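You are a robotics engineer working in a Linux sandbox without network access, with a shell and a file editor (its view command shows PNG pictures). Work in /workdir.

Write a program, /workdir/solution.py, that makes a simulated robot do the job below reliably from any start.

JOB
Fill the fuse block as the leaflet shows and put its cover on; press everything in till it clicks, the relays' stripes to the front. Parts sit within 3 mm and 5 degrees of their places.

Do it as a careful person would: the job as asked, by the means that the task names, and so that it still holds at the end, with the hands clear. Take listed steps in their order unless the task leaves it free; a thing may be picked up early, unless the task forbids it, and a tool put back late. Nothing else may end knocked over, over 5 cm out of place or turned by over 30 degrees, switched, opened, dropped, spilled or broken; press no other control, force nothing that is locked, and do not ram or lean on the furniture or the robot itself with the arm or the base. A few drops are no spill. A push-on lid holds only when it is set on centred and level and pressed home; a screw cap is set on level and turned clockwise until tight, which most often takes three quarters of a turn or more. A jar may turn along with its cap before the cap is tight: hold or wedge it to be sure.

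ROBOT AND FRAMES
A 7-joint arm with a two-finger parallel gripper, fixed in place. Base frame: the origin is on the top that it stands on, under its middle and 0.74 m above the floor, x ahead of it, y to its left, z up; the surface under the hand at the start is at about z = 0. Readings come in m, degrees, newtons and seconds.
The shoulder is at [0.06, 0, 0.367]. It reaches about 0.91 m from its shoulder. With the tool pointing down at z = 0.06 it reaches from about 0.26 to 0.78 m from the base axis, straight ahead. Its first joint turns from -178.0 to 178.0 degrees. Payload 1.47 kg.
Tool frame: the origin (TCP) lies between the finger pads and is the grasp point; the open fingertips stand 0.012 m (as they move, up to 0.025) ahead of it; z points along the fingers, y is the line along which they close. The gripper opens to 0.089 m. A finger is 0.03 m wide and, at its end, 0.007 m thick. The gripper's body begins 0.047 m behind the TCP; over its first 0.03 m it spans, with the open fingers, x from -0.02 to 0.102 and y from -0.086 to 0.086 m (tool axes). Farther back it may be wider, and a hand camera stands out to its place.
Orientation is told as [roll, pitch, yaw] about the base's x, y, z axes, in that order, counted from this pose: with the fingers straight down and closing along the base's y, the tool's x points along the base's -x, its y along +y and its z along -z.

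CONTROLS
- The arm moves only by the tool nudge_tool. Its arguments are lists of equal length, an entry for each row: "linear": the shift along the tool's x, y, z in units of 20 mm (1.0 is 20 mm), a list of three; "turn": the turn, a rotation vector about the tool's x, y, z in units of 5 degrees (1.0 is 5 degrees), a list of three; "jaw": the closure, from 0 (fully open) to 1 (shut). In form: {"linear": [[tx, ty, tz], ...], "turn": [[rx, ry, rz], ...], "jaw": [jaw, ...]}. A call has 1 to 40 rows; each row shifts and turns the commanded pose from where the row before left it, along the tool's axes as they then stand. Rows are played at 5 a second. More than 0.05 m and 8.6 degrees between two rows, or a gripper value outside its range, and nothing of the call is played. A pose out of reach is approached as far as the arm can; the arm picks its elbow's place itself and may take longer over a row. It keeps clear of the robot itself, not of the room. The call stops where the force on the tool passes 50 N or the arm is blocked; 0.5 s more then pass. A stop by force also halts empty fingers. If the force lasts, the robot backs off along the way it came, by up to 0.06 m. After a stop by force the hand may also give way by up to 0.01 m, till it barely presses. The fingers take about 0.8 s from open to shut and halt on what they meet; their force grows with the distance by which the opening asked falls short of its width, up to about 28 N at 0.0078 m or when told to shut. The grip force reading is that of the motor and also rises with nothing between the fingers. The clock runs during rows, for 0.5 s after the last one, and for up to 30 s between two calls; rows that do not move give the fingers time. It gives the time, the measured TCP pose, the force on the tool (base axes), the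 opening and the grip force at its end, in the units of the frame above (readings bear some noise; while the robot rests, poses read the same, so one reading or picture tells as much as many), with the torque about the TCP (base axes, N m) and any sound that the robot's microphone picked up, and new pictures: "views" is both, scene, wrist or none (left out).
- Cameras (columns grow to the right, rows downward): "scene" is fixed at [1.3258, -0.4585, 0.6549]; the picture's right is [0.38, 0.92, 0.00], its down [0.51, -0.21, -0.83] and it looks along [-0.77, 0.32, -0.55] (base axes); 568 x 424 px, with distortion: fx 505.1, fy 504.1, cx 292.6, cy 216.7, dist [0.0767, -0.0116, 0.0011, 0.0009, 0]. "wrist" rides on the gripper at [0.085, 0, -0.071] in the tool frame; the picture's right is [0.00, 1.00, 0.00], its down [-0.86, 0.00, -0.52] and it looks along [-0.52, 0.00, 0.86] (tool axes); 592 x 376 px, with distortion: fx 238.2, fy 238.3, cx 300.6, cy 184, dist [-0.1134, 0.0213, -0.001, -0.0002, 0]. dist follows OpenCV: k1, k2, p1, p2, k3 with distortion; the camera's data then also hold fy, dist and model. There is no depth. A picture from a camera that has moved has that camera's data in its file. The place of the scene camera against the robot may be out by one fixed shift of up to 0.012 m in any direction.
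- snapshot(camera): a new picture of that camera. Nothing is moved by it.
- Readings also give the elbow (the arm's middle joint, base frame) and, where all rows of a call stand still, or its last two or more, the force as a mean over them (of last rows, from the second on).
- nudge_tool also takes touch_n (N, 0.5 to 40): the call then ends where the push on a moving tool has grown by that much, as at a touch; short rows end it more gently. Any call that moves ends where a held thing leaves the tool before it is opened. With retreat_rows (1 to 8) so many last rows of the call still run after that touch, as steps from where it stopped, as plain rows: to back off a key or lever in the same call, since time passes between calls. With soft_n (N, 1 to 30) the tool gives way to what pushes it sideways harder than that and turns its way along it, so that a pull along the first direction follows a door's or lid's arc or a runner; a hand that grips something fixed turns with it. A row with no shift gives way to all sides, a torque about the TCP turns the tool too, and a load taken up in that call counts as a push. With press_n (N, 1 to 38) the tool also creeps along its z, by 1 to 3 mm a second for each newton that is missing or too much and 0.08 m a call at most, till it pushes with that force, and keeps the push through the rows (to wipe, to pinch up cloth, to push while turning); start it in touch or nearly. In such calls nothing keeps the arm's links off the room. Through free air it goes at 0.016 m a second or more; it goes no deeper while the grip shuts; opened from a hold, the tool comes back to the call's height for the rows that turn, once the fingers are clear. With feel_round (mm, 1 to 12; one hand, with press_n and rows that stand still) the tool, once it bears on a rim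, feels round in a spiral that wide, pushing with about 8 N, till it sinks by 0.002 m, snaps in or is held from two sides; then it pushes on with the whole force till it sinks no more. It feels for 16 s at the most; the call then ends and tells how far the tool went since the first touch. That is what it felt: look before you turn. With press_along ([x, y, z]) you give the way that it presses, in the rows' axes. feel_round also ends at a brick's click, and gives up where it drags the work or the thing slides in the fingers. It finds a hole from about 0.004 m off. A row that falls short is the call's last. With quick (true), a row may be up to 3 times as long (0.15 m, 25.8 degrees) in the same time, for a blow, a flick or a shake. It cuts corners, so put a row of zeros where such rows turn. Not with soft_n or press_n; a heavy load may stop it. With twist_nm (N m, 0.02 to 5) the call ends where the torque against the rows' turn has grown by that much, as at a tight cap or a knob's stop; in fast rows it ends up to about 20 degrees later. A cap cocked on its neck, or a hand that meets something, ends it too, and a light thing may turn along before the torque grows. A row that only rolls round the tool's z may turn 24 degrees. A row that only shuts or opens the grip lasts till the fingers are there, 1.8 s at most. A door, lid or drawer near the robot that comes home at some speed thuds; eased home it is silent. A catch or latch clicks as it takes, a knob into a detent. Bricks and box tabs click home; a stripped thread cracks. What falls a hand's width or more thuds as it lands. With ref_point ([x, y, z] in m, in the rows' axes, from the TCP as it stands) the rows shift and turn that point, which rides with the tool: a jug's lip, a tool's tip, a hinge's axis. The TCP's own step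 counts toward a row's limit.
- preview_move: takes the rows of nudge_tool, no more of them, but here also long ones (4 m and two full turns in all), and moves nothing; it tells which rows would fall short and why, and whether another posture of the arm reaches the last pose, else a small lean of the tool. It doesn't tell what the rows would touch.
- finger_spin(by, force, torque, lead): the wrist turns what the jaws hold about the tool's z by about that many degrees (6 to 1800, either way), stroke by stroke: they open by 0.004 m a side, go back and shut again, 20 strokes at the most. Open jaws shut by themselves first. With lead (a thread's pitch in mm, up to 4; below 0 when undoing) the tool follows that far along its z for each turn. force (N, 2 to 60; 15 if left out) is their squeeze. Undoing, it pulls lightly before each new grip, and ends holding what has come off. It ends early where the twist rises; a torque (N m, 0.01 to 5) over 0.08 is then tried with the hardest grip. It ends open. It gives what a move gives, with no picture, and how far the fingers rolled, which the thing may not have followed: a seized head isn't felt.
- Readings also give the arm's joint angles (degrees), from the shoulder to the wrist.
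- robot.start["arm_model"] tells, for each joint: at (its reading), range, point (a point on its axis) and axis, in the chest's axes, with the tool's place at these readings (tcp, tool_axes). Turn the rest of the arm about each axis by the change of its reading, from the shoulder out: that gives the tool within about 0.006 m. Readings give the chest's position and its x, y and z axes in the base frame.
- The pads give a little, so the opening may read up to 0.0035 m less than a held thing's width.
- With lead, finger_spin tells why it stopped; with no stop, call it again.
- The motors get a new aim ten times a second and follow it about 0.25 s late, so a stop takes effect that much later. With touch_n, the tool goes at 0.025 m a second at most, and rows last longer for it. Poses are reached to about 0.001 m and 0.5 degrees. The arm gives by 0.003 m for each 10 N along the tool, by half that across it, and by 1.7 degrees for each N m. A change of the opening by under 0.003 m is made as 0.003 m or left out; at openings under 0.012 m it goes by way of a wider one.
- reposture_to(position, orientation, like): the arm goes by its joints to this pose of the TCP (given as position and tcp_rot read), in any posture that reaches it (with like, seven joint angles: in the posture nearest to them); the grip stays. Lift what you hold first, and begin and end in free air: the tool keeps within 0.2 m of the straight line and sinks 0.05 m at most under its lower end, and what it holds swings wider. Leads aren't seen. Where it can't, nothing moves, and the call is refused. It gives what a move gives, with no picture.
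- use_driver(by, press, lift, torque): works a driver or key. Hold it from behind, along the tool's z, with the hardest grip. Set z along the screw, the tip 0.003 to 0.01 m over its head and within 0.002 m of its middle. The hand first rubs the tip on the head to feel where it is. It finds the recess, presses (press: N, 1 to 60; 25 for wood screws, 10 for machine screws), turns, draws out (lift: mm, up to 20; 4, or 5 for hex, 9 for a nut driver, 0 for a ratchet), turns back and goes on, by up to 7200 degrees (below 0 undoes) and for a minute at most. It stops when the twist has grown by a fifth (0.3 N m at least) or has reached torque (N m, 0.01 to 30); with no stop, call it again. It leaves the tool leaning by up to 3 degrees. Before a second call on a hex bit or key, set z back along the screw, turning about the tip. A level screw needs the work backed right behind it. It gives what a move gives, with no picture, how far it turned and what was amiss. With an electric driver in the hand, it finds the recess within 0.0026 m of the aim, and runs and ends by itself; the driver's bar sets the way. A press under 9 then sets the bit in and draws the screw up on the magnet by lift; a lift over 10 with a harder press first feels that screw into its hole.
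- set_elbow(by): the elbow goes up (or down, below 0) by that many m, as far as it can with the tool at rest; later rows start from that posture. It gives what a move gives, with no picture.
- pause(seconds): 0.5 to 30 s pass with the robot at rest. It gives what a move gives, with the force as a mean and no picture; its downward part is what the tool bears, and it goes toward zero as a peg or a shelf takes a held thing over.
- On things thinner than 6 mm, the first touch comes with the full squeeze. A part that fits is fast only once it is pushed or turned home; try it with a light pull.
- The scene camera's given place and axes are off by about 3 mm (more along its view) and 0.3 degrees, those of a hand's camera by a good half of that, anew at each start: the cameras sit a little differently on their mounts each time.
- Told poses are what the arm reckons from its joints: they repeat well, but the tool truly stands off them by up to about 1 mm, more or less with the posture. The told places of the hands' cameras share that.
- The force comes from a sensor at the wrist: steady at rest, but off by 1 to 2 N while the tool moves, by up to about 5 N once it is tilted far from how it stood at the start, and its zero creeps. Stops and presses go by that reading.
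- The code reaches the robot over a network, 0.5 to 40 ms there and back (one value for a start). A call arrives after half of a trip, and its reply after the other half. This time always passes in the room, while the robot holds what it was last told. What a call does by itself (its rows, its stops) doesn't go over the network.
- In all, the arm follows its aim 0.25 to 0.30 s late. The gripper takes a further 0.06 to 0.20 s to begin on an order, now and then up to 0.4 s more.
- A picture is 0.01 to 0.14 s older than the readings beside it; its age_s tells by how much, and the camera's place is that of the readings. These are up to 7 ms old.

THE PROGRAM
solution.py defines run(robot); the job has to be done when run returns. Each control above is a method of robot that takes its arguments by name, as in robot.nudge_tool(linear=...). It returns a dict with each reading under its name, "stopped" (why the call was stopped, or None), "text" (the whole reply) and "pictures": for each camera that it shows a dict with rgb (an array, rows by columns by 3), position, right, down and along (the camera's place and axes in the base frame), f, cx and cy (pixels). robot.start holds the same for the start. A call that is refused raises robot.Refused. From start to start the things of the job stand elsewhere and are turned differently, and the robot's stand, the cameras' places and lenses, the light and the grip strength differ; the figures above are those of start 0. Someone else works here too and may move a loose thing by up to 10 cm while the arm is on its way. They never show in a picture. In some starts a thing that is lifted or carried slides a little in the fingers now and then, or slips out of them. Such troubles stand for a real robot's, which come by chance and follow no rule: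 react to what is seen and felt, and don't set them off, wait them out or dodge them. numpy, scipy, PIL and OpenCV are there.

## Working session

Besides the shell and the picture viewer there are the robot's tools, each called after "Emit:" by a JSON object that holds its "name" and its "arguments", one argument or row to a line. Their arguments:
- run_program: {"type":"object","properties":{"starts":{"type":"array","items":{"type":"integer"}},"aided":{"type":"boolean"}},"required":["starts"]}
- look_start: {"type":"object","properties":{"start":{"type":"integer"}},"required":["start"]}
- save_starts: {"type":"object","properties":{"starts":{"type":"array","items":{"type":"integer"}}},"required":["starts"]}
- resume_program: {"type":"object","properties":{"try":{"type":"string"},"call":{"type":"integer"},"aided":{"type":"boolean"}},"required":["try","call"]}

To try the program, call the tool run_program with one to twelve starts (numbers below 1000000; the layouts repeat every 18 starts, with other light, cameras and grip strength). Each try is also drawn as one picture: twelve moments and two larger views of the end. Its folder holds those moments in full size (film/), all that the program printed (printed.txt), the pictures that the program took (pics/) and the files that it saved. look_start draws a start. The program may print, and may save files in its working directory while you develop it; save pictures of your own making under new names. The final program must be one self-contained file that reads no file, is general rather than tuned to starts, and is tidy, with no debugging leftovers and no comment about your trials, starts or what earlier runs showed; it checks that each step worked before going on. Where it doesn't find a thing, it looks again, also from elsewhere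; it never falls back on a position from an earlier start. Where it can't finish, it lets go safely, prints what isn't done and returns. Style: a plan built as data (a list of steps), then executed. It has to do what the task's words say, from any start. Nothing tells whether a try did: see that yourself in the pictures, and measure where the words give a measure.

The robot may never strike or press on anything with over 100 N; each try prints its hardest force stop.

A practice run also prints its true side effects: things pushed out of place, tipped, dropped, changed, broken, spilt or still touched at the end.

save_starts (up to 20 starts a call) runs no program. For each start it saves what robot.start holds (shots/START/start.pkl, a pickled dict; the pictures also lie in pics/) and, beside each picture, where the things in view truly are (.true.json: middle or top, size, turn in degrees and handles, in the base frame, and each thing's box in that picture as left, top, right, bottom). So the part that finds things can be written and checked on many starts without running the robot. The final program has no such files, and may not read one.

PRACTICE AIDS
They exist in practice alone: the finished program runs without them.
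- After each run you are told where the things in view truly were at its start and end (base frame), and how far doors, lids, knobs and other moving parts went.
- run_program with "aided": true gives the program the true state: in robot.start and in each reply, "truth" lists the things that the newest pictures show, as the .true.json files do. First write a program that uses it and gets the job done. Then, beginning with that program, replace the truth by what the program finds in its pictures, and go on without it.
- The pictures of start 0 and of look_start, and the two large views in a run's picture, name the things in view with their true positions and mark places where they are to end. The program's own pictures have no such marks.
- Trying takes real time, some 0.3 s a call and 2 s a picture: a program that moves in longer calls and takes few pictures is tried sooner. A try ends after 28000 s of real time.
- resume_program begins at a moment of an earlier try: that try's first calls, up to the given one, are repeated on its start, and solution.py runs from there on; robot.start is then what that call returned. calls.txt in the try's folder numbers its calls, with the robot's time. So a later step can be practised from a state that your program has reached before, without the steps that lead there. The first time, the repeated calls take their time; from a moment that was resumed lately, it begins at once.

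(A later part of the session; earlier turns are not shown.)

```bash
cd /workdir && cat src/4_arm.py; cat src/3_planner.py
```

```text
# ---------------------------------------------------------------- the robot's controls

def camera_pose(shot):
    left, _, right = np.linalg.svd(np.column_stack([shot['right'], shot['down'], shot['along']]))
    return frame(np.array(shot['position']) * 1000, left @ right)


class Arm:
    """The robot's calls in millimetres and poses. aim is the commanded pose, pose the measured one."""

    def __init__(self, robot):
        self.robot, self.opening, self.clicks = robot, FULL_OPENING, 0
        self.read(robot.start)
        self.aim = self.pose
        self.told_mount = inverse(self.pose) @ camera_pose(robot.start['pictures']['wrist'])
        self.mount = self.told_mount

    def read(self, reply):
        axes = Rotation.from_euler('xyz', reply['tcp_rot'], degrees=True).as_matrix() @ FINGERS_DOWN
        self.pose = frame(np.array(reply['position']) * 1000, axes)
        self.joints = np.array(reply['joint angles'])
        self.force = np.array(reply['ft_force'])
        self.width = reply['gripper_width'] * 1000
        self.stopped = reply.get('stopped')
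        self.clicks += any(word in str(reply.get('heard')) for word in ('snap', 'click'))

    def rows(self, linear, turn, **options):
        jaw = [float(np.clip(1 - self.opening / FULL_OPENING, 0, 1))] * len(linear)
        try:
            self.read(self.robot.nudge_tool(linear=(np.array(linear) / 20).tolist(), turn=(np.array(turn) / 5).tolist(),
                                            jaw=jaw, **options))
        except self.robot.Refused as refusal:
            raise Trouble(f'a move was refused: {refusal}') from refusal

    def move(self, target, step=20.0, touch=None):
        """Goes straight to a pose, with touch (N) only as far as a contact, and tells whether it stopped short."""
        shift, turn = target[:3, 3] - self.aim[:3, 3], turn_between(self.aim, target)
        count = int(max(np.ceil(max(np.linalg.norm(shift) / step, np.linalg.norm(turn) / 6)), 1))
        if count > 39:
            halfway = moved(nudged(self.aim, np.r_[0, 0, 0, turn / 2]), shift / 2)
            return self.move(halfway, step, touch) or self.move(target, step, touch)
        linear = [shift @ nudged(self.aim, np.r_[0, 0, 0, turn * i / count])[:3, :3] / count for i in range(count)]
        options = {'touch_n': touch} if touch else {}
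        self.rows(linear + [np.zeros(3)], [turn / count] * count + [np.zeros(3)], **options)
        short = bool(self.stopped) or apart(self.pose, target) > 3.5 + np.linalg.norm(self.force) / 2
        self.aim = frame(self.pose[:3, 3], target[:3, :3]) if short else target
        return short

    def shift(self, by, **options):
        return self.move(moved(self.aim, by), **options)

    def wipe(self, by, force):
        """Goes slowly sideways while it presses down with a force."""
        count, axes = int(np.clip(np.linalg.norm(by) / 3, 1, 37)), self.aim[:3, :3]
        linear = [np.zeros(3)] * 2 + [by @ axes / count] * count + [np.zeros(3)]
        self.rows(linear, np.zeros((len(linear), 3)), press_n=force, press_along=(-Z @ axes).tolist())
        self.aim = frame(self.pose[:3, 3], axes)

    def settle(self, target):
        """Takes out what the arm falls short of a pose sideways."""
        error = (target[:3, 3] - self.pose[:3, 3]) * (1, 1, 0)
        if 0.45 < np.linalg.norm(error) < 4:
            self.shift(error)

    def swing(self, joints):
        """Goes by the joints to a posture, and tells whether it got there."""
        target = forward(joints)[1]
        angles = Rotation.from_matrix(target[:3, :3] @ FINGERS_DOWN).as_euler('xyz', degrees=True)
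        try:
            self.read(self.robot.reposture_to(position=(target[:3, 3] / 1000).tolist(), orientation=angles.tolist(),
                                              like=joints.tolist()))
        except self.robot.Refused:
            return False
        arrived = not self.stopped and apart(self.pose, target) < 5
        self.aim = target if arrived else self.pose
        return arrived

    def grip(self, opening):
        """Drives the fingers to an opening; 0 squeezes."""
        if opening != self.opening:
            self.opening = opening
            self.rows(np.zeros((2, 3)), np.zeros((2, 3)))

    def picture(self):
        shot = self.robot.snapshot(camera='wrist')['pictures']['wrist']
        tool = frame(self.pose[:3, 3], camera_pose(shot)[:3, :3] @ self.told_mount[:3, :3].T)
        return Picture(shot, tool @ self.mount, tool, self.width)


# ---------------------------------------------------------------- planning

CARRY_Z = 78.0
EASY_RADIUS = 430.0


@dataclass(eq=False)
class Grasp:
    tool: np.ndarray
    width: float
    cost: float


@dataclass(eq=False)
class Reach:
    """A tool pose, and the pose in free air from which it is approached in a straight line."""
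    pose: np.ndarray
    hover: np.ndarray
    joints: np.ndarray
    opening: float
    cost: float


@dataclass(eq=False)
class Transfer:
    grasp: Grasp
    pick: Reach
    put: Reach
    goal: np.ndarray
    cost: float = 0.0
    final: bool = False


def grasps(kind, up, widths, leans, offsets, heights):
    """Grasps of a resting part, as tool poses in its frame, with the best first.

    widths maps each closing axis to a cost. A positive lean puts the camera low. The fingertips' leading corner
    stands by the offset ahead of the part's middle, and by the height over the underside of its body.
    """
    found = []
    for (axis, axis_cost), sign, (lean, lean_cost), offset, height in itertools.product(
            widths.items(), (1, -1), leans.items(), offsets, heights):
        across = sign * np.eye(3)[axis]
        ahead = np.cross(across, up)
        axes = np.column_stack([ahead, across, up]) @ tool_axes(0, lean)
        span = np.ptp(np.vstack([box.corners() for box in kind.boxes(np.eye(4))[:2 if axis == 2 else 1]])[:, axis])
        middle = (kind.half[axis] - span / 2) * np.eye(3)[axis]
        tip = tip_z(span)
        lead, low = (axes @ (15 * share, 0, tip) for share in (np.clip(lean / 30, -1, 1), np.sign(lean)))
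        place = (middle + ahead * (offset * (np.sign(lean) or 1) - lead @ ahead)
                 + up * (height - kind.half @ np.abs(up) - low @ up))
        cost = axis_cost + lean_cost + 0.1 * (offsets.index(offset) + heights.index(height))
        found.append(Grasp(frame(place, axes), span, cost))
    return sorted(found, key=lambda grasp: grasp.cost)


def either_way(costs):
    return {sign * lean: cost for lean, cost in costs.items() for sign in (1, -1)}


def toward_pins(found):
    return [grasp for grasp in found if grasp.tool[2, 2] < 0]


UPRIGHT_LEANS = either_way({0: 0, 15: 0.6, 30: 1.5})
STROKE_ATTITUDES = [(twist, lean) for twist in (0, 90, 180, 270) for lean in (0, 30, -30)]
LIFTING_LEANS = either_way({0: 0, 20: 0.2, 35: 0.4, 50: 0.6})
# Grasps with which a part may be stood up or plugged in, and grasps that only serve to move it.
FIRM_GRASPS = {
    (FUSE, 'lying'): toward_pins(grasps(FUSE, Y, {0: 0}, {-55: 0, -48: 0.5, -62: 0.5}, (-4, -7), (1.2,))),
    (FUSE, 'standing'): grasps(FUSE, Z, {1: 0, 0: 0.5}, UPRIGHT_LEANS, (0,), (10,)),
    (RELAY, 'lying'): toward_pins(grasps(RELAY, Y, {0: 0}, {-50: 0, -58: 0.3, -42: 0.5, 40: 1}, (-3, -7), (4, 9))),
    (RELAY, 'standing'): grasps(RELAY, Z, {0: 0, 1: 0.1}, UPRIGHT_LEANS, (0,), (8,)),
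    (RELAY, 'inverted'): grasps(RELAY, -Z, {0: 0, 1: 0}, {-50: 0, -42: 0.5, -58: 0.5}, (-7,), (4,)),
    (COVER, 'standing'): grasps(COVER, Z, {0: 0, 1: 0.5}, UPRIGHT_LEANS, (0,), (2.5,)),
}
LOOSE_GRASPS = {
    (FUSE, 'lying'): grasps(FUSE, Y, {0: 0, 2: 0.8}, LIFTING_LEANS, (0, 6, -6, 13, -13), (1.2, 3)),
    (RELAY, 'lying'): grasps(RELAY, Y, {0: 0, 2: 1.5}, LIFTING_LEANS, (0, 7, -7, 14, -14), (6, 14)),
    (RELAY, 'inverted'): grasps(RELAY, -Z, {0: 0, 1: 0}, LIFTING_LEANS, (0,), (8,)),
}


def tips_on(point, heading, lean):
    """The tool's pose with the lowest edge of the shut fingertips on a point."""
    axes = tool_axes(heading, lean)
    return frame(point - axes @ (15 * np.sign(lean), 0, tip_z(0)), axes)


def join_trees(outward, inward, free):
    """Grows two lists of routes through joint space till two of them meet, and gives the whole route or None."""
    random, a, b = np.random.default_rng(0), outward[-1][-1], inward[-1][-1]
    high = [np.array([joints[0], -10, 0, 105, 0, 60, joints[6]]) for joints in (a, b)]
    aims = [a, (high[0] + high[1]) / 2, *high]
    aims += [a + (b - a) * random.uniform(-0.1, 1.1, 7) + spread * random.normal((0, -15, 0, -10, 0, 0, 0), 20)
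             for spread in np.linspace(0.3, 2, 500)]

    def nearest(routes, joints):
        return min(routes, key=lambda route: ((route[-1] - joints) ** 2).sum())

    for aim, (growing, other) in itertools.product(aims, ((outward, inward), (inward, outward))):
        route = nearest(growing, aim)
        way = np.clip(aim, JOINT_LOW, JOINT_HIGH) - route[-1]
        steps = (route[-1] + way * min(stride / (np.abs(way).max() + 1), 1) for stride in (np.inf, 40, 12))
        step = next((joints for joints in steps if free(route[-1], joints)), None)
        if step is not None:
            growing.append(route + [step])
            if free(step, nearest(other, step)[-1]):
                whole = growing[-1] + nearest(other, step)[::-1]
                return whole if growing is outward else whole[::-1]
    return None


class Planner:
    """Finds postures, grasps and paths that keep clear of everything that is known."""

    def __init__(self, world, part=None, margin=2.0, shunned=()):
        self.world, self.part, self.margin, self.shunned = world, part, margin, shunned
        self.things = Obstacles(world.boxes(without=part))
        self.everything = Obstacles(world.boxes(without=part) + [TABLE])
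        self.room = Obstacles([box for box in world.boxes() if box is not STAND[2]] + [TABLE])
        self.overhang, self.column = Obstacles(STAND[:1]), Obstacles(STAND[2:3])
        self.known = {}

    def arm_gap(self, joints):
        links, pose = forward(joints)
        limb, wrist = arm_balls(links)
        palm = carry(pose, PALM)
        own = np.linalg.norm(palm[:, None, :3] - limb[:, :3], axis=2) - palm[:, 3:] - 45
        shoulder = np.linalg.norm(palm[:, :3] - SHOULDER, axis=1) - palm[:, 3] - 95
        return min(self.room.gap(np.vstack([limb, wrist])), self.column.gap(np.vstack([limb[2:], wrist])) + 15,
                   own.min(), shoulder.min(), *(np.abs(joints - barred).max() - 8 for barred in self.world.barred))

    def posture(self, pose, near=None):
        """The best collision-free joints for a pose; with near, only those close to these joints."""
        joints = postures(pose)
        if near is None:
            costs = awkwardness(joints)
        else:
            joints = joints[np.abs(joints - near).max(1) < 32]
            costs = ((joints - near) ** 2).sum(1)
        for i in np.argsort(costs)[:60:4]:
            if self.arm_gap(joints[i]) > 4:
                return joints[i]
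        return None

    def reach(self, pose, opening, held=None, margin=1.5):
        """How to bring the hand to a pose, or None. held: balls of what it carries, in the tool frame."""
        hand = hand_balls(opening)
        placed = carry(pose, hand)
        if (placed[:, 2] - placed[:, 3]).min() < -0.5 or self.things.gap(placed) < margin:
            return None
        load = hand if held is None else np.vstack([hand, held])
        rise = max(40.0, CARRY_Z - apply(pose, load[:, :3])[:, 2].min())
        backward = [(-70 * pose[:3, 2], 0.5)] if held is None and -pose[2, 2] > 0.5 else []
        for way, cost in [(Z * rise, 0), (Z * rise / 2, 0.5)] + backward:
            hover = moved(pose, way)
            swept = np.vstack([carry(moved(pose, way * share), hand) for share in np.linspace(0.1, 1, 7)])
            if self.things.gap(swept) < margin or self.things.gap(carry(hover, load)) < 4:
                continue
            joints = self.posture(pose)
            if joints is None or awkwardness(joints) > 3:
                return None
            above = self.posture(hover, near=joints)
            if above is not None:
                return Reach(pose, hover, above, opening, cost + float(awkwardness(joints)))
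        return None

    def liftable(self, pose):
        """Whether nothing hangs over the part at a pose."""
        key = pose.tobytes()
            shell = balls_of(np.vstack([box.shell(20) for box in self.part.kind.boxes(pose)]))
            self.known[key] = min(self.overhang.gap(shell + (0, 0, rise, 0)) for rise in range(0, 101, 20)) > 2

    def pick(self, pose, grasp):
        if pose is self.part.pose and grasp in self.shunned or not self.liftable(pose):
            return None
        for spare, cost in ((13, 0), (7, 0.7)):
            found = self.reach(pose @ grasp.tool, grasp.width + spare, margin=self.margin)
            if found:
                found.cost += cost
                return found
        return None

    def load(self, grasp):
        boxes = self.part.kind.boxes(inverse(grasp.tool))
        return balls_of(np.vstack([box.shell(max(box.half) * 0.7) for box in boxes]))

    def put(self, goal, grasp, spare):
        key = goal.tobytes(), grasp
            self.known[key] = self.reach(goal @ grasp.tool, grasp.width + spare, self.load(grasp), margin=1.0)

    def best_transfer(self, pose, choices, goals, spare):
        """The cheapest way to bring the part from a pose to one of the goals (pose, onward cost) in one grasp."""
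        best, least = None, np.inf
        for grasp in choices if goals else ():
            if grasp.cost + min(onward for _, onward in goals) >= least - 0.8:
                break
            key = pose.tobytes(), grasp, 'pick'
                self.known[key] = self.pick(pose, grasp)
            pick = self.known[key]
            for goal, onward in goals if pick else ():
                put = self.put(goal, grasp, spare)
                if put and grasp.cost + pick.cost + put.cost + onward < least:
                    least = grasp.cost + pick.cost + put.cost + onward
                    best = Transfer(grasp, pick, put, goal, least)
        return best

    def open_spots(self):
        """A few free places on the table that the arm reaches with ease."""
        spots = apply(self.world.bench, grid(range(-400, 401, 20), range(-300, 121, 20), (12,)))
        needed = 125 if self.part.kind is COVER else 45
        room = self.things.gaps(balls_of(spots), needed + 60)
        distance = np.linalg.norm(spots[:, :2] - SHOULDER[:2], axis=1)
        merit = (room - 0.6 * np.maximum(np.abs(distance - EASY_RADIUS) - 50, 0)
                 - 0.08 * np.linalg.norm(spots - self.world.bench[:3, 3], axis=1))
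        chosen = []
        for i in np.argsort(-merit):
            if room[i] > needed and all(np.linalg.norm(spots[i] - other) > 90 for other in chosen):
                chosen.append(spots[i])
                if len(chosen) == 3:
                    break
        return chosen

    def stops(self):
        """Groups of poses in which the part can be set down to be gripped anew."""
        kind, spots = self.part.kind, self.open_spots()
        rests = [STANDING] * (kind is not FUSE) + [LYING] * (kind is not COVER)
        rests += [INVERTED] * (rest_of(self.part.pose) == 'inverted')
        groups = [[frame((*spot[:2], kind.resting_z(rest)), rot(2, yaw) @ rest) for yaw in range(0, 360, 30)]
                  for rest in rests for spot in spots]
        if kind is FUSE:
            groups += [[self.world.holder @ level(x, y, HOLDER_Z + FUSE.half[2], turn) for turn in FUSE.turns]
                       for x, y in HOLDER_SLOTS]
        return [group for group in groups if all(apart(group[0], pose) > 15 for pose in self.world.blocked[-4:])]

    def route(self, socket):
        """The first transfer of the shortest chain of transfers that ends in the socket, or None."""
        kind, stops, results = self.part.kind, self.stops(), {}
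        seats = [(moved(seat, Z * 5), 0.0) for seat in self.world.seats(socket)]

        def search(pose, depth):
            key = pose.tobytes(), depth
            if key not in results:
                results[key] = via_stop(pose, depth) if depth else direct(pose)
            return results[key]

        def direct(pose):
            if kind is RELAY and rest_of(pose) != 'standing':
                return None
            found = self.best_transfer(pose, FIRM_GRASPS.get((kind, rest_of(pose)), []), seats, 4)
            if found:
                found.final = True
            return found

        def via_stop(pose, depth):
            rest, best = rest_of(pose), None
            rolls = (0, 90, 180, 270) if rest == 'inverted' else (0,)
            for rank, group in enumerate(stops):
                if best and (best.cost < 4 or rank >= 3):
                    break
                goals = [(goal @ level(0, 0, 0, roll), search(goal, depth - 1).cost)
                         for goal in group if search(goal, depth - 1) for roll in rolls]
                choices = rest_of(group[0]) == rest and LOOSE_GRASPS.get((kind, rest))
                found = self.best_transfer(pose, choices or FIRM_GRASPS.get((kind, rest), []), goals, 10)
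                if found and (best is None or found.cost < best.cost):
                    best = found
            return best

        if self.can_pick(self.part.pose):
            for depth in range(self.part.leaning, 4):
                found = search(self.part.pose, depth)
                if found:
                    return found
        return None

    def can_pick(self, pose):
        return any(self.pick(pose, grasp) for table in (FIRM_GRASPS, LOOSE_GRASPS)
                   for grasp in table.get((self.part.kind, rest_of(pose)), []))

    def lay_down(self, grasp):
        """How to put the part that is held on the table, or None."""
        for group in self.stops():
            rolls = (0, 90, 180, 270) if self.part.kind is RELAY else self.part.kind.turns
            puts = [(self.put(goal @ level(0, 0, 0, roll), grasp, 10), goal @ level(0, 0, 0, roll))
                    for goal in group for roll in rolls]
            puts = [entry for entry in puts if entry[0]]
            if puts:
                return Transfer(grasp, None, *min(puts, key=lambda entry: entry[0].cost))
        return None

    def touches(self, point, leans, now):
        """Ways to bring the shut fingertips onto a point from above, with the best first."""
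        for lean in leans:
            found = []
            for heading, angle in itertools.product(range(0, 360, 30), {lean, -lean}):
                found.append(self.reach(tips_on(point, heading, angle), 0))
            yield from sorted(filter(None, found), key=lambda reach: reach.cost + np.abs(reach.joints - now).max() / 90)

    def drag(self, now):
        """How to slide the part with the fingertips to where it can be gripped: (reach, shift), or None."""
        part, shell = self.part, self.part.shell()
        walls = Obstacles([box for box in self.world.boxes(without=part) if box.half != TABS.half])
        least, ways = min(walls.gap(shell) - 1, 6), []
        boxes = part.kind.boxes(frame())[part.kind is COVER:]
        top = max((box.corners() @ part.pose[2, :3].round()).max() for box in boxes)
        lengths = (60, 100, 140) if part.kind is COVER else (15, 30, 45, 70, 105)
        for length, heading in itertools.product(lengths, range(0, 360, 15)):
            way = self.world.bench[:3, :3] @ rot(2, heading) @ (length, 0, 0)
            gaps = [walls.gap(shell + (*way * share, 0)) for share in np.linspace(0.1, 1, 10)]
            if min(gaps) >= least and gaps[-1] > 5:
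                unhandy = abs(np.linalg.norm((part.place + way - SHOULDER)[:2]) - EASY_RADIUS) * (part.kind is COVER)
                ways.append((gaps[-1] - 0.2 * length - 0.5 * unhandy, way))
        for _, way in sorted(ways, key=lambda entry: -entry[0])[:24]:
            if not self.can_pick(moved(part.flat_pose(), way)):
                continue
            point = part.place + Z * top + way / np.linalg.norm(way) * 45 * (part.kind is COVER)
            for reach in self.touches(point, (0, 20, 35, 50, 65), now):
                if self.can_follow(reach, way):
                    return reach, way
        return None

    def stroke(self, points, tried):
        """How to push what lies at the points onto open table with the shut fingertips: (reach, shift), or None.

        tried: the directions of earlier strokes at this place.
        """
        bench, middle, hand = self.world.bench, points.mean(0), hand_balls(0)
        on_block = middle[2] > DECK_Z
        heights = np.arange(34, 57, 2.5) if on_block else (13, 4)[len(tried) % 2] + np.arange(0, 10, 3)
        choices = []
        for turn in range(0, 360, 90 if on_block else 45):
            axes = bench[:3, :3] @ rot(2, turn)
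            low, high = ((points - middle) @ axes).min(0), ((points - middle) @ axes).max(0)
            edge = (BLOCK[0].at(bench).corners() - middle) @ axes[:, 0]
            end = edge.max() + 5 if on_block else low[0] + 15
            course = points + np.linspace(10, end - low[0] + 20, 12)[:, None, None] * axes[:, 0] - Z * 6
            jam = (self.things.gaps(balls_of(course.reshape(-1, 3))).reshape(12, -1) < 0).any(0).mean()
            toll = 3 * jam + (end / 150 if on_block else (high[0] - low[0]) / 15)
            toll += 1.2 * sum(earlier @ axes[:, 0] > 0.8 * np.linalg.norm(earlier) for earlier in tried)
            stray = Obstacles([slab((low[0], high[0]), (low[1], high[1]), (-20, 12)).at(frame(middle, axes))])
            for (twist, lean), back, side, height in itertools.product(
                    STROKE_ATTITUDES, (40, 30, 20, 12), np.arange(low[1] - 3, high[1] + 3, 2.5), heights):
                start = middle * (1, 1, 0) + axes @ (low[0] - back, side, height)
                cost = (toll + (height - heights[0]) / 10 + abs(side) / 15 + abs(lean) / 100 - back / 60
                        - 0.2 * (twist % 180 > 0))
                way = axes[:, 0] * (end - low[0] + back)
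                choices.append((cost, start, heading_of(way) + twist, lean, way, stray))
        for _, start, heading, lean, way, stray in sorted(choices, key=lambda choice: choice[0]):
            pose = tips_on(start, heading, lean)
            balls = carry(pose, hand)
            shares = np.linspace(0, 1, 2 + int(np.linalg.norm(way) / 6))
            if stray.gap(balls) < 2 or any(self.things.gap(balls + (*way * share, 0)) < 1.2 for share in shares):
                continue
            reach = self.reach(pose, 0, margin=1.2)
            if reach and self.can_follow(reach, way):
                return reach, way
        return None

    def can_follow(self, reach, way):
        """Whether the arm can go on from a reach along a way, and draw back there."""
        joints = reach.joints
        for pose in [moved(reach.pose, way * share) for share in np.linspace(0, 1, 6)] + [moved(reach.hover, way)]:
            joints = self.posture(pose, near=joints)
            if joints is None or self.things.gap(carry(pose, hand_balls(0))) < 1.2:
                return False
        return True

    def path(self, start, goal, load):
        """Joint waypoints from start to goal for the hand and what it holds (load: balls in the tool frame)."""
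        def state(joints):
            pose = forward(joints)[1]
            balls = carry(pose, load)
            gap = min(self.arm_gap(joints) + 8, self.everything.gap(balls))
            return pose, np.array([gap, (balls[:, 2] - balls[:, 3]).min()])

        ends = [state(start), state(goal)]

        def free(a, b):
            count = 2 + int(max(np.abs(b - a).max() / 3, apart(forward(a)[1], forward(b)[1]) / 12))
            for joints in np.random.default_rng(0).permutation(np.linspace(a, b, count)):
                pose, have = state(joints)
                need = np.min([(14, CARRY_Z - 10)] + [had - 3 + 0.25 * apart(pose, end) for end, had in ends], axis=0)
                if (have < need).any():
                    return False
            return True

        def raised(joints, pose):
            higher = (self.posture(moved(pose, Z * rise), near=joints) for rise in (130, 60))
            return next((other for other in higher if other is not None and free(joints, other)), joints)

        if free(start, goal):
            return self.short_swings(start, goal)
        outward, inward = ([[joints], [joints, raised(joints, end[0])]] for joints, end in zip((start, goal), ends))
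        route = join_trees(outward, inward, free)
        if route is None:
            return None
        waypoints, here = [], 0
        while here < len(route) - 1:
            there = next(i for i in range(len(route) - 1, here, -1) if i == here + 1 or free(route[here], route[i]))
            waypoints += self.short_swings(route[here], route[there])
            here = there
        return waypoints

    def short_swings(self, a, b):
        """Splits a joint move into pieces in which the tool neither sags nor swings out far."""
        places = np.array([forward(joints)[1][:3, 3] for joints in np.linspace(a, b, 9)])
        line = np.linspace(places[0], places[-1], 9)
        if np.linalg.norm(places - line, axis=1).max() < 140 and places[:, 2].min() > line[:, 2].min() - 25:
            return [b]
        return self.short_swings(a, (a + b) / 2) + self.short_swings((a + b) / 2, b)

    def viewpoints(self, target, distance, mount, now, headings=range(0, 360, 30), slants=(0, 15, 30, 45)):
        """Joints from which the hand's camera sees a point, with the best first."""
        found, hand = [], hand_balls(FULL_OPENING)
        for heading, slant in itertools.product(headings, slants):
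            axes = tool_axes(heading, slant - 23)
            sight = tool_axes(heading, slant)[:, 2]
            pose = frame(target - sight * distance - axes @ mount[:3, 3], axes)
            balls = carry(pose, hand)
            pose = moved(pose, sight / sight[2] * max(0, CARRY_Z - (balls[:, 2] - balls[:, 3]).min()))
            line = balls_of(np.linspace(target - 45 * sight, (pose @ mount)[:3, 3], 12))
            if self.everything.gap(carry(pose, hand)) < 16 or self.things.gap(line) < 10:
                continue
            joints = postures(pose)
            if len(joints):
                costs = awkwardness(joints) + np.abs(joints - now).max(1) / 150 + (slant - slants[0]) / 15
                found.append((costs.min(), heading, slant, pose))
        for _, _, _, pose in sorted(found, key=lambda entry: entry[:3]):
            joints = self.posture(pose)
            if joints is not None:
                yield joints
```

```bash
cd /workdir && sed -n 45,62p runs/034_start1108/out.txt | cut -c1-330; grep -n "refused" runs/034_start1108/calls.txt | head; sed -n '196,212p' runs/034_start1108/calls.txt | cut -c1-420; cat src/7_worker.py
```

```text
#186 REFUSED reposture_to it found no way there; nothing moved
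#188 REFUSED reposture_to it found no way there; nothing moved
#189 REFUSED reposture_to it found no way there; nothing moved
#195   there True clar 0.71 share 0.86
#197 pick w29/29.1 lean -55 final True goal standing d [ 0.   0.4 -0.4]
#198 REFUSED reposture_to it found no way there; nothing moved
#200 REFUSED reposture_to it found no way there; nothing moved
#202 REFUSED reposture_to it found no way there; nothing moved
#203 swing off 7.607357236868758 the arm was blocked (arm near the robot's body); the commanded pose is now the measured one [-52.2   6.7  49.7 173.2 -17.8 -27.2 -81.4] [-57.9, 14.3, 49.1, 172.4, -18.0, -30.0, -80.8]
#203 PRINT Trying again: the arm was stopped: the arm was blocked (arm near the robot's body); the commanded pose is now the measured one.
#205 REFUSED reposture_to it found no way there; nothing moved
#206 REFUSED reposture_to it found no way there; nothing moved
#213   down True z 4.8 F [0.3 0.4 0.3]
#218 find_stray None
#220 find_stray None
#222 inspect True green lying [ -79.8 -300.6    4.3] err 
#227   there True clar 0.70 share 0.97
#229 pick w29/29.1 lean -55 final True goal standing d [ 0.   0.5 -0.3]
196 339.1 s nudge_tool
197 341.2 s reposture_to
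198 342.4 s reposture_to
199 344.8 s reposture_to
200 347.2 s reposture_to
201 349.0 s nudge_tool
202 352.9 s nudge_tool
203 355.9 s nudge_tool
204 357.1 s nudge_tool
205 359.2 s nudge_tool
206 360.5 s reposture_to
207 362.1 s nudge_tool
208 362.1 s snapshot
209 364.9 s reposture_to
210 364.9 s snapshot
211 367.7 s reposture_to
212 367.8 s snapshot
# ---------------------------------------------------------------- looking

SURVEY = [(330, 0), (60, 0), (-230, 40), (-130, -140)]
WIDER_SURVEY = [(150, -200), (-330, -120), (-280, 190), (0, 140), (250, 180), (420, -150), (-100, -280), (480, 80)]
LEEWAY = np.array([0, 25, -25])
UNDER_STAND = [(120, -100, 0), (120, 50, 0), (120, 190, 0), (0, 190, 0), (0, -110, 0)]


class Looker:
    """Moves the hand through free air and finds out where things are."""

    def __init__(self, robot):
        self.robot, self.arm, self.world = robot, Arm(robot), World()
        self.held, self.grasp = None, None
        self.pictures, self.layout = [], {}

    def swing(self, joints):
        """Goes to a posture, in smaller pieces where the robot refuses. A posture that it keeps refusing is barred."""
        if self.arm.swing(joints):
            return True
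        if self.arm.stopped:
            raise Trouble(f'the arm was stopped: {self.arm.stopped}')
        if np.abs(joints - self.arm.joints).max() < 15:
            self.world.barred.append(joints)
            return False
        return self.swing((self.arm.joints + joints) / 2) and self.swing(joints)

    def travel(self, joints):
        for _ in range(4):
            planner = Planner(self.world, self.held)
            load = hand_balls(max(self.arm.opening, self.arm.width))
            if self.held:
                load = np.vstack([load, planner.load(self.grasp)])
            route = planner.path(self.arm.joints, joints, load)
            if route is None:
                break
            if all(self.swing(waypoint) for waypoint in route):
                return
        self.world.barred.append(joints)
        raise Trouble('the arm found no way')

    def view(self, target, distance, **options):
        """A picture of a point from about that distance, or None where there is no such view."""
        views = Planner(self.world).viewpoints(target, distance, self.arm.mount, self.arm.joints, **options)
        for joints in itertools.islice(views, 4):
            try:
                self.travel(joints)
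            except Trouble:
                continue
            self.arm.grip(FULL_OPENING)
            return self.arm.picture()
        return None

    def look_at(self, target, distance, **options):
        picture = self.view(target, distance, **options)
        if picture:
            observe(self.world, picture)
        return picture

    def on_bench(self, x, y, z=0.0):
        return apply(self.world.bench, (x, y, z))

    def overviews(self):
        """Pictures that may show the block: those at hand first, then some from high places round the robot."""
        scene = self.robot.start['pictures']['scene']
        yield Picture(scene, camera_pose(scene))
        yield self.arm.picture()
        for bearing in (0, 50, -50, 100, -100):
            self.world.bench = None
            yield self.view(rot(2, bearing) @ (450, 0, 330), 200)

    def find_block(self):
        self.arm.shift(Z * max(0.0, 370 - self.arm.pose[2, 3]), step=30)
        for overview in filter(None, self.overviews()):
            score, self.world.bench = rough_bench(overview)
            if score > 0.35 and self.measure_block():
                return
        raise Trouble('the block was not found')

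    def measure_block(self):
        """Fits the block and the camera's mount to close pictures taken from different sides."""
        picture = self.view(self.on_bench(-40, -20), 340)
        score, bench = rough_bench(picture) if picture else (0, None)
        if score < 0.35:
            return False
        self.world.bench, self.pictures = bench, [picture]
        first = heading_of(-picture.tool[:3, 0])
        for x, y, turn in ((-110, 10, 0), (0, 0, 90), (20, 0, 180), (-60, 0, 270), (0, 0, 45), (0, 0, 225)):
            picture = self.view(self.on_bench(x, y, DECK_Z), 170, headings=first + turn + LEEWAY, slants=(0, 15))
            self.pictures += [picture] if picture else []
            if len(self.pictures) >= 4 and self.adjust():
                return True
        return False

    def adjust(self):
        """Fits the block and the camera's mount to all pictures so far, and tells whether they agree."""
        bench, holder, mount, agreeing = calibrate(self.pictures, self.world.bench, self.arm.told_mount)
        if agreeing >= 40:
            self.world.bench, self.world.holder, self.arm.mount = bench, holder, mount
            self.pictures = [picture.remounted(mount) for picture in self.pictures]
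        return agreeing >= 40

    def read_leaflet(self):
        fan = heading_of(self.world.bench[:, 1]) + np.array([0, 30, -30, 60, -60])
        for x in (30, -140, 200, -50, 110):
            picture = self.view(self.on_bench(x, 130, 90), 260, headings=fan, slants=(30, 45, 15))
            self.pictures += [picture] if picture else []
            score, leaflet = locate_leaflet(self.pictures, self.world.bench)
            if score < 0.9:
                continue
            self.world.leaflet = leaflet
            panel = leaflet @ SHEET_PLANE @ PLAN_VIEW
            for slants in ((45, 30), (30, 15)):
                picture = self.view(panel[:3, 3] + panel[:3, 2] * 20, 190, headings=fan, slants=slants)
                reading = picture and read_plan_view(picture, leaflet)
                if reading:
                    self.world.white, self.layout = reading
                    return
            self.world.leaflet = None
        raise Trouble('the leaflet could not be read')

    def survey(self):
        self.pictures += filter(None, [self.view(self.on_bench(x, y), 340) for x, y in SURVEY])
        self.adjust()
        for picture in self.pictures:
            observe(self.world, picture)

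    def inspect(self, part):
        """Measures a part from close by, and tells whether it is there."""
        pictures, options = [], {}
        for _ in range(3):
            picture = self.look_at(part.place, 260 if part.kind is COVER else 190, **options)
            if part not in self.world.parts:
                return False
            if picture:
                pictures.append(picture)
                if measure(self.world, pictures, part) and convincing(picture, part.colour, part.pose):
                    return True
                options = {'headings': heading_of(-picture.tool[:3, 0]) + np.array([90, -90, 60, -60, 120, -120, 180]),
                           'slants': (25, 15, 35)}
                if len(pictures) > 1 and sum(convincing(seen, part.colour, part.pose) for seen in pictures) > 1:
                    return True
        if any(convincing(seen, part.colour, part.pose) for seen in pictures):
            return True
        self.world.parts.remove(part)
        return False

    def find_leaning_cover(self, near):
        """The cover if it lies askew on something round a place, else None."""
        self.world.parts = [part for part in self.world.parts if part.kind is not COVER]
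        views = (self.view(near * (1, 1, 0) + Z * 60, 260, headings=side + LEEWAY, slants=(15, 30))
                 for side in (0, 90, 180, 270))
        pictures = list(filter(None, views))
        pose = leaning_cover(self.world, pictures, near) if len(pictures) > 1 else None
        if pose is None:
            return None
        cover = Part('clear', pose, 0.0, 2, leaning=True)
        self.world.parts.append(cover)
        seated = min(apart(pose, seat) for seat in self.world.seats(COVER_SEAT)) < 6
        return cover if pose[2, 3] > COVER.resting_z(STANDING) + 4 and not seated else None

    def find(self, colour, near):
        """A loose part of a colour, freshly measured, or None. It is sought round a place first, then everywhere."""
        everywhere = [self.on_bench(x, y) for x, y in SURVEY + WIDER_SURVEY]
        for target in [None, near, *everywhere, *np.array(UNDER_STAND), *everywhere[3::-1]]:
            if target is not None:
                self.look_at(target * (1, 1, 0), 300)
            for _ in range(4):
                loose = [part for part in self.world.parts if part.colour == colour and not part.seated]
                if not loose:
                    break
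                part = min(loose, key=lambda part: np.linalg.norm(part.place - near) + 300 / part.sightings ** 2)
                near = part.place
                if self.inspect(part):
                    return part
        return None
```

```bash
cd /workdir && cat dev/hook.py; cat dev/t2.py; for d in runs/03[34]_* runs/02[13]_*; do echo -n "$(grep -c REFUSED $d/out.txt) "; done; echo; sed -n 1,140p src/2_models.py
```

```text
# ======== development hook (not part of the final program)
import pickle as _pickle, time as _time, builtins as _b, traceback as _tb
_OUT = open('out.txt', 'w')
_LOG, _PICS = [], []
np.set_printoptions(precision=1, suppress=True, linewidth=200)
def log(*a): _b.print('#%d' % len(_LOG), *a, file=_OUT, flush=True)
class _Spy:
    def __init__(s, robot): s._r, s.start, s.Refused, s.truth = robot, robot.start, robot.Refused, robot.start.get('truth')
    def __getattr__(s, name):
        def call(**k):
            try: r = getattr(s._r, name)(**k)
            except s.Refused as e:
                _LOG.append((name, k, None)); log('REFUSED', name, str(e)[:200]); raise
            if r.get('truth'): s.truth = r['truth']
            _LOG.append((name, k, {a: ({n: {x: y for x, y in p.items() if x != 'rgb'} for n, p in b.items()} if a == 'pictures' else b) for a, b in r.items() if a != 'text'}))
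            if name == 'reposture_to':
                dq = np.abs(np.array(r['joint angles']) - k['like']).max()
                if dq > 20 or r['stopped']: log('swing off', dq, r['stopped'], np.array(k['like']), r['joint angles'])
            elif r.get('heard') and 'snap' not in str(r['heard']): log('heard', r['heard'])
            return r
        return call
_picture = Arm.picture
def _pic(s):
    p = _picture(s); p.n = len(_LOG)
    _PICS.append(dict(n=len(_LOG), tool=p.tool, mount=s.mount, told=s.told_mount, opening=p.opening, shot=_LOG[-1][2]['pictures']['wrist'], truth=_LOG[-1][2].get('truth'),
                      png=cv2.imencode('.png', p.rgb.astype(np.uint8)[..., ::-1])[1], tag=getattr(s, 'tag', '')))
    return p
Arm.picture = _pic
_calibrate = calibrate
def calibrate(*a):
    r = _calibrate(*a); e = inverse(a[2]) @ r[2]; h = inverse(r[0]) @ r[1]
    log('calib', len(a[0]), 'bench', r[0][:3, 3].round(2).tolist(), round(heading_of(r[0][:, 0]), 2), 'holder', h[:2, 3], 'mount', e[:3, 3], turn_between(a[2], r[2]).round(2).tolist(), 'agree', r[3])
    return r
def _dump(w):
    _pickle.dump(dict(log=_LOG, pics=_PICS, bench=w.world.bench, holder=w.world.holder, leaflet=w.world.leaflet, white=w.world.white, mount=w.arm.mount), open('log.pkl', 'wb'))

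def _wrap(cls, name, fmt=None):
    f = getattr(cls, name)
    def g(s, *a, **k):
        old = getattr(s.arm, 'tag', ''); s.arm.tag = name
        try: r = f(s, *a, **k)
        finally: s.arm.tag = old
        if fmt: log(name, fmt(s, r, *a))
        return r
    setattr(cls, name, g)
def _b3(s, pose): return apply(inverse(s.world.bench), pose[:3, 3])
def _terr(s, part):
    mid = apply(part.pose, (0, 0, {FUSE: -6.35, RELAY: -5.5, COVER: -20.5}[part.kind]))
    T = [np.array(t['centre']) * 1e3 for t in s.robot.truth or [] if part.kind.name in t['name']]
    return min((mid - c for c in T), key=np.linalg.norm) if T else ''
def _now(): return next(e[2]['t'] for e in _LOG[::-1] if e[2] and 't' in e[2])
_wrap(Looker, 'read_leaflet', lambda s, r: (_b3(s, s.world.leaflet), ''.join(c[:2] for c in s.layout.values()), _now()))
_wrap(Looker, 'survey', lambda s, r: ' '.join('%s%d' % (p.colour, p.sightings) for p in s.world.parts))
_wrap(Looker, 'inspect', lambda s, r, p: '%s %s %s %s%s err %s' % (r, p.colour, rest_of(p.pose), _b3(s, p.pose), ' LEAN' * p.leaning + ' UPENDED' * bool(p.upended), _terr(s, p)))
_wrap(Worker, 'pick', lambda s, r, p, t: 'w%.0f/%.1f lean %.0f final %s goal %s d %s' % (t.grasp.width, s.arm.width, np.degrees(np.arcsin(-t.pick.pose[2, 0])), t.final, rest_of(t.goal), s.grasp.tool[:3, 3] - t.grasp.tool[:3, 3]))
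for _n in ('stands_in', 'set_down', 'press_home', 'plug_in', 'recover'): _wrap(Worker, _n, (lambda s, r, *a: r) if _n == 'stands_in' else None)
_wrap(Worker, 'sink', lambda s, r, seat, f: '%d %s' % (f, (inverse(seat) @ s.held_pose())[:3, 3] if f == 4 else round(r, 1)))
_wrap(Worker, 'find_stray', lambda s, r, c, t: None if r is None else '%s %s %s' % (c, apply(inverse(s.world.bench), r).min(0), apply(inverse(s.world.bench), r).max(0)))
_wrap(Worker, 'sweep'); _wrap(Looker, 'find_leaning_cover', lambda s, r, n: r and (_b3(s, r.pose), np.degrees(np.arccos(r.pose[2, 2])), _terr(s, r)))
_stroke = Planner.stroke
def _sk(s, pts, tried):
    r = _stroke(s, pts, tried); B = inverse(s.world.bench)
    log('stroke', r and '%s z%s y%s way %s' % (apply(B @ r[0].pose, (0, 0, tip_z(0))), B[:3, :3] @ r[0].pose[:3, 2], B[:3, :3] @ r[0].pose[:3, 1], B[:3, :3] @ r[1]))
    return r
Planner.stroke = _sk
_wrap(Worker, 'drag', lambda s, r, p, m: _b3(s, p.pose))
_wrap(Worker, 'fit', lambda s, r, k: '%s DONE t=%.0f' % (k.name, _now()))
_st = still_there
def still_there(picture, colour, pose):
    r = _st(picture, colour, pose); _PICS[-1].update(expected=pose, colour=colour)
    log('  there', r, 'clar %.2f' % clarity(picture, KIND_OF[colour], pose), 'share %.2f' % (colour_share(picture, colour, pose[None])[0] if colour in picture.shares else -1))
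    return r
_shift = Arm.shift
def _sh(s, by, **k):
    f0 = s.force; r = _shift(s, by, **k); tag = getattr(s, 'tag', '')
    if tag == 'set_down' and k.get('touch'): log('  down', r, 'z %.1f' % _W[0].held_pose()[2, 3], 'F', s.force - f0)
    if tag == 'sweep' and k.get('touch'): log('  swept', 'STOPPED' * bool(r), apply(inverse(_W[0].world.bench), s.pose[:3, 3]), 'F', s.force - f0)
    if tag == 'press_home': _PR.append('%.1f/%.0f%s' % (s.pose[2, 3] - tip_z(0), s.force[2], '*' * bool(_LOG[-1][2].get('heard'))))
    if tag == 'press_home' and k.get('touch') == 2.5: log('  press', ' '.join(_PR)); _PR.clear()
    return r
Arm.shift = _sh; _PR = []; _W = []
_STATES = {}
_adv = Worker.advance
def _a(s, socket, part, margin):
    _STATES[len(_LOG)] = _pickle.dumps((socket.name, s.world, {k.name: v for k, v in s.layout.items()}, s.arm.mount, s.arm.told_mount, s.arm.opening, s.near) if 0 else
        (socket.name, [(p.colour, p.pose, p.range, p.sightings, p.leaning, p.seated) for p in s.world.parts], {k.name: v for k, v in s.layout.items()}, s.arm.opening, s.near))
    return _adv(s, socket, part, margin)
Worker.advance = _a
_init = Looker.__init__
def _i(s, robot): _init(s, robot); _W.append(s)
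Looker.__init__ = _i
_run = run
def run(robot):
    try: _run(_Spy(robot))
    except Exception: log(_tb.format_exc())
    _pickle.dump([(p.colour, p.pose, p.seated) for p in _W[0].world.parts], open('parts.pkl', 'wb'))
    _pickle.dump(_STATES, open('states.pkl', 'wb'))
    _dump(_W[0]); log('END', _now())
print = lambda *a: log('PRINT', *a)
6 3 8 4 2 2 9 2 4 2 8 11 4 8 4 3 10 13 0 4 3 9 3 5 2 10 8 3 3 6 7 0 9 3 5 4 2 5 4 2 8 3 2 11 9 3 3 6 
# ---------------------------------------------------------------- the things of the job

@dataclass(eq=False)
class Kind:
    """A part in its own frame: the origin is in the piece that is gripped, and z points up when it is seated.

    entry: how far it stands over its seat when it rests beside its slots; bite: how far it has to sink from there
    to stand by itself; play: how far off it still goes in; sags: how far toward -y its pins mostly stand in the
    grip, and how far when it has given way there; turns: the ways round in which it may be seated.
    """
    name: str
    body: Box
    below: Box
    seat_z: float
    entry: float
    bite: float
    play: tuple
    sags: tuple
    turns: tuple

    @property
    def half(self):
        return np.array(self.body.half)

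    def boxes(self, pose):
        return [self.body.at(pose), self.below.at(pose)]

    def resting_z(self, axes):
        return -min(box.corners()[:, 2].min() for box in self.boxes(frame(axes=axes)))


FUSE = Kind('fuse', slab((-14.6, 14.6), (-4.45, 4.45), (-10.8, 10.8)),
            slab((-12.3, 12.3), (-0.5, 0.5), (-23.5, -10.8)), 38.8, 12.7, 4.3, (1.7, 1.0), (-0.4, 2.2), (0, 180))
RELAY = Kind('relay', slab((-14, 14), (-14, 14), (-12.5, 12.5)),
             slab((-9, 9), (-11, 9), (-23.5, -12.5)), 40.5, 11.0, 3.5, (1.0, 1.0), (0, 0), (0,))
COVER = Kind('cover', slab((-7, 7), (-21, 21), (-9.5, 9.5)),
             slab((-88, 88), (-62, 62), (-50.5, -9.5)), 70.7, 8.0, 2.0, (1.5, 1.5), (0, 0), (0, 180))
KIND_OF = {'red': FUSE, 'orange': FUSE, 'yellow': FUSE, 'green': FUSE, 'blue': FUSE,
           'purple': RELAY, 'grey': RELAY, 'black': RELAY, 'clear': COVER}
STANDING, LYING, INVERTED, ON_EDGE = np.eye(3), rot(0, 90), rot(0, 180), rot(1, 90)
USUAL_RESTS = {FUSE: [LYING], RELAY: [LYING, STANDING, INVERTED], COVER: [STANDING]}


@dataclass(frozen=True)
class Socket:
    name: str
    kind: Kind
    x: float
    y: float


RELAY_SOCKETS = [Socket(f'R{i + 1}', RELAY, 54 * (i - 1), 36) for i in range(3)]
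FUSE_SOCKETS = [Socket(f'F{i + 1}', FUSE, 40 * (i % 4 - 1.5), -6 - 36 * (i // 4)) for i in range(8)]
SOCKETS = RELAY_SOCKETS + FUSE_SOCKETS
COVER_SEAT = Socket('block', COVER, 0, 0)

HOLDER_Z, DECK_Z, COLLAR_Z, STRAY_Z = 18.0, 28.0, 32.0, 45.0
BLOCK = [slab((-91, 91), (-65.5, 65.5), (0, 18)), slab((-84, 84), (-58, 58), (0, DECK_Z))]
TABS = slab((-110, 110), (-10, 10), (0, 7))
COLLARS = ([slab((-78, 78), (y - 7.6, y + 7.6), (0, COLLAR_Z)) for y in (-6, -42)]
           + [slab((-71.5, 71.5), (18.7, 53.3), (0, COLLAR_Z))])
FUSE_HOLDER = slab((-262, -158), (-58, 118), (0, HOLDER_Z))
RELAY_HOLDER = slab((151, 199), (-65, 125), (0, HOLDER_Z))
HOLDER_SLOTS = [(x, y) for y in (-66, -22, 22, 66) for x in (26, -26)]
RELAY_RACK = [(175, -32), (175, 30), (175, 92)]
FIXTURES = BLOCK + COLLARS + [TABS, FUSE_HOLDER, RELAY_HOLDER]
WALL = slab((-1500, 1500), (415, 600), (0, 1500))
WORK_TOP = slab((-560, 640), (-385, 380), (-1, 0))

SHEET_PLANE = frame(axes=rot(0, 60))
SHEET = slab((-210, 210), (6, 306), (-2, 0))
SHEET_PROP = slab((-210, 210), (45, 197), (0, 70))
LEAFLET_ROOM = slab((-260, 360), (140, 420), (0, 270))

TABLE = slab((-2000, 2000), (-2000, 2000), (-200, 0))
STAND = [slab((-135, 137), (-128, 215), (74, 100), 10), post(0, 0, (-10, 10), 90),
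         post(60, 0, (130, 300), 66), post(-105, 175, (0, 1200), 28)]


@dataclass(eq=False)
class Part:
    """A loose part. range is the distance from which its pose was measured."""
    colour: str
    pose: np.ndarray
    range: float = np.inf
    sightings: int = 1
    leaning: bool = False
    seated: bool = False

    @property
    def kind(self):
        return KIND_OF[self.colour]

    @property
    def name(self):
        return f'{self.colour} {self.kind.name}'

    @property
    def place(self):
        return self.pose[:3, 3]

    @property
    def upended(self):
        """Whether it is a fuse that stands on its head or on its edge."""
        return self.kind is FUSE and (self.pose[2, 2] < -0.7 or abs(self.pose[2, 0]) > 0.7)

    def flat_pose(self):
        """Its pose once it has come to rest on the bare table."""
        up = self.pose[2, :3]
        side = np.sign(up) * (np.abs(up) == np.abs(up).max())
        axes = self.pose[:3, :3] @ Rotation.align_vectors([up], [side])[0].as_matrix()
        return frame((*self.place[:2], self.kind.resting_z(axes)), axes)

    def boxes(self):
        return self.kind.boxes(self.pose)

    def shell(self):
        return balls_of(np.vstack([box.shell(9) for box in self.boxes()]))


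def rest_of(pose):
    """How a part rests. The frame of a lying part is always chosen with y up."""
    return 'standing' if pose[2, 2] > 0.7 else 'inverted' if pose[2, 2] < -0.7 else 'lying'


@dataclass
class World:
    """What is known about the table. barred are postures, and blocked are places, that proved to be of no use."""
    bench: np.ndarray = None
    holder: np.ndarray = None
    leaflet: np.ndarray = None
    white: np.ndarray = None
    parts: list = field(default_factory=list)
    barred: list = field(default_factory=list)
    blocked: list = field(default_factory=list)

    def fixtures(self):
        return [] if self.bench is None else [box.at(self.bench) for box in FIXTURES]

    def furniture(self):
```

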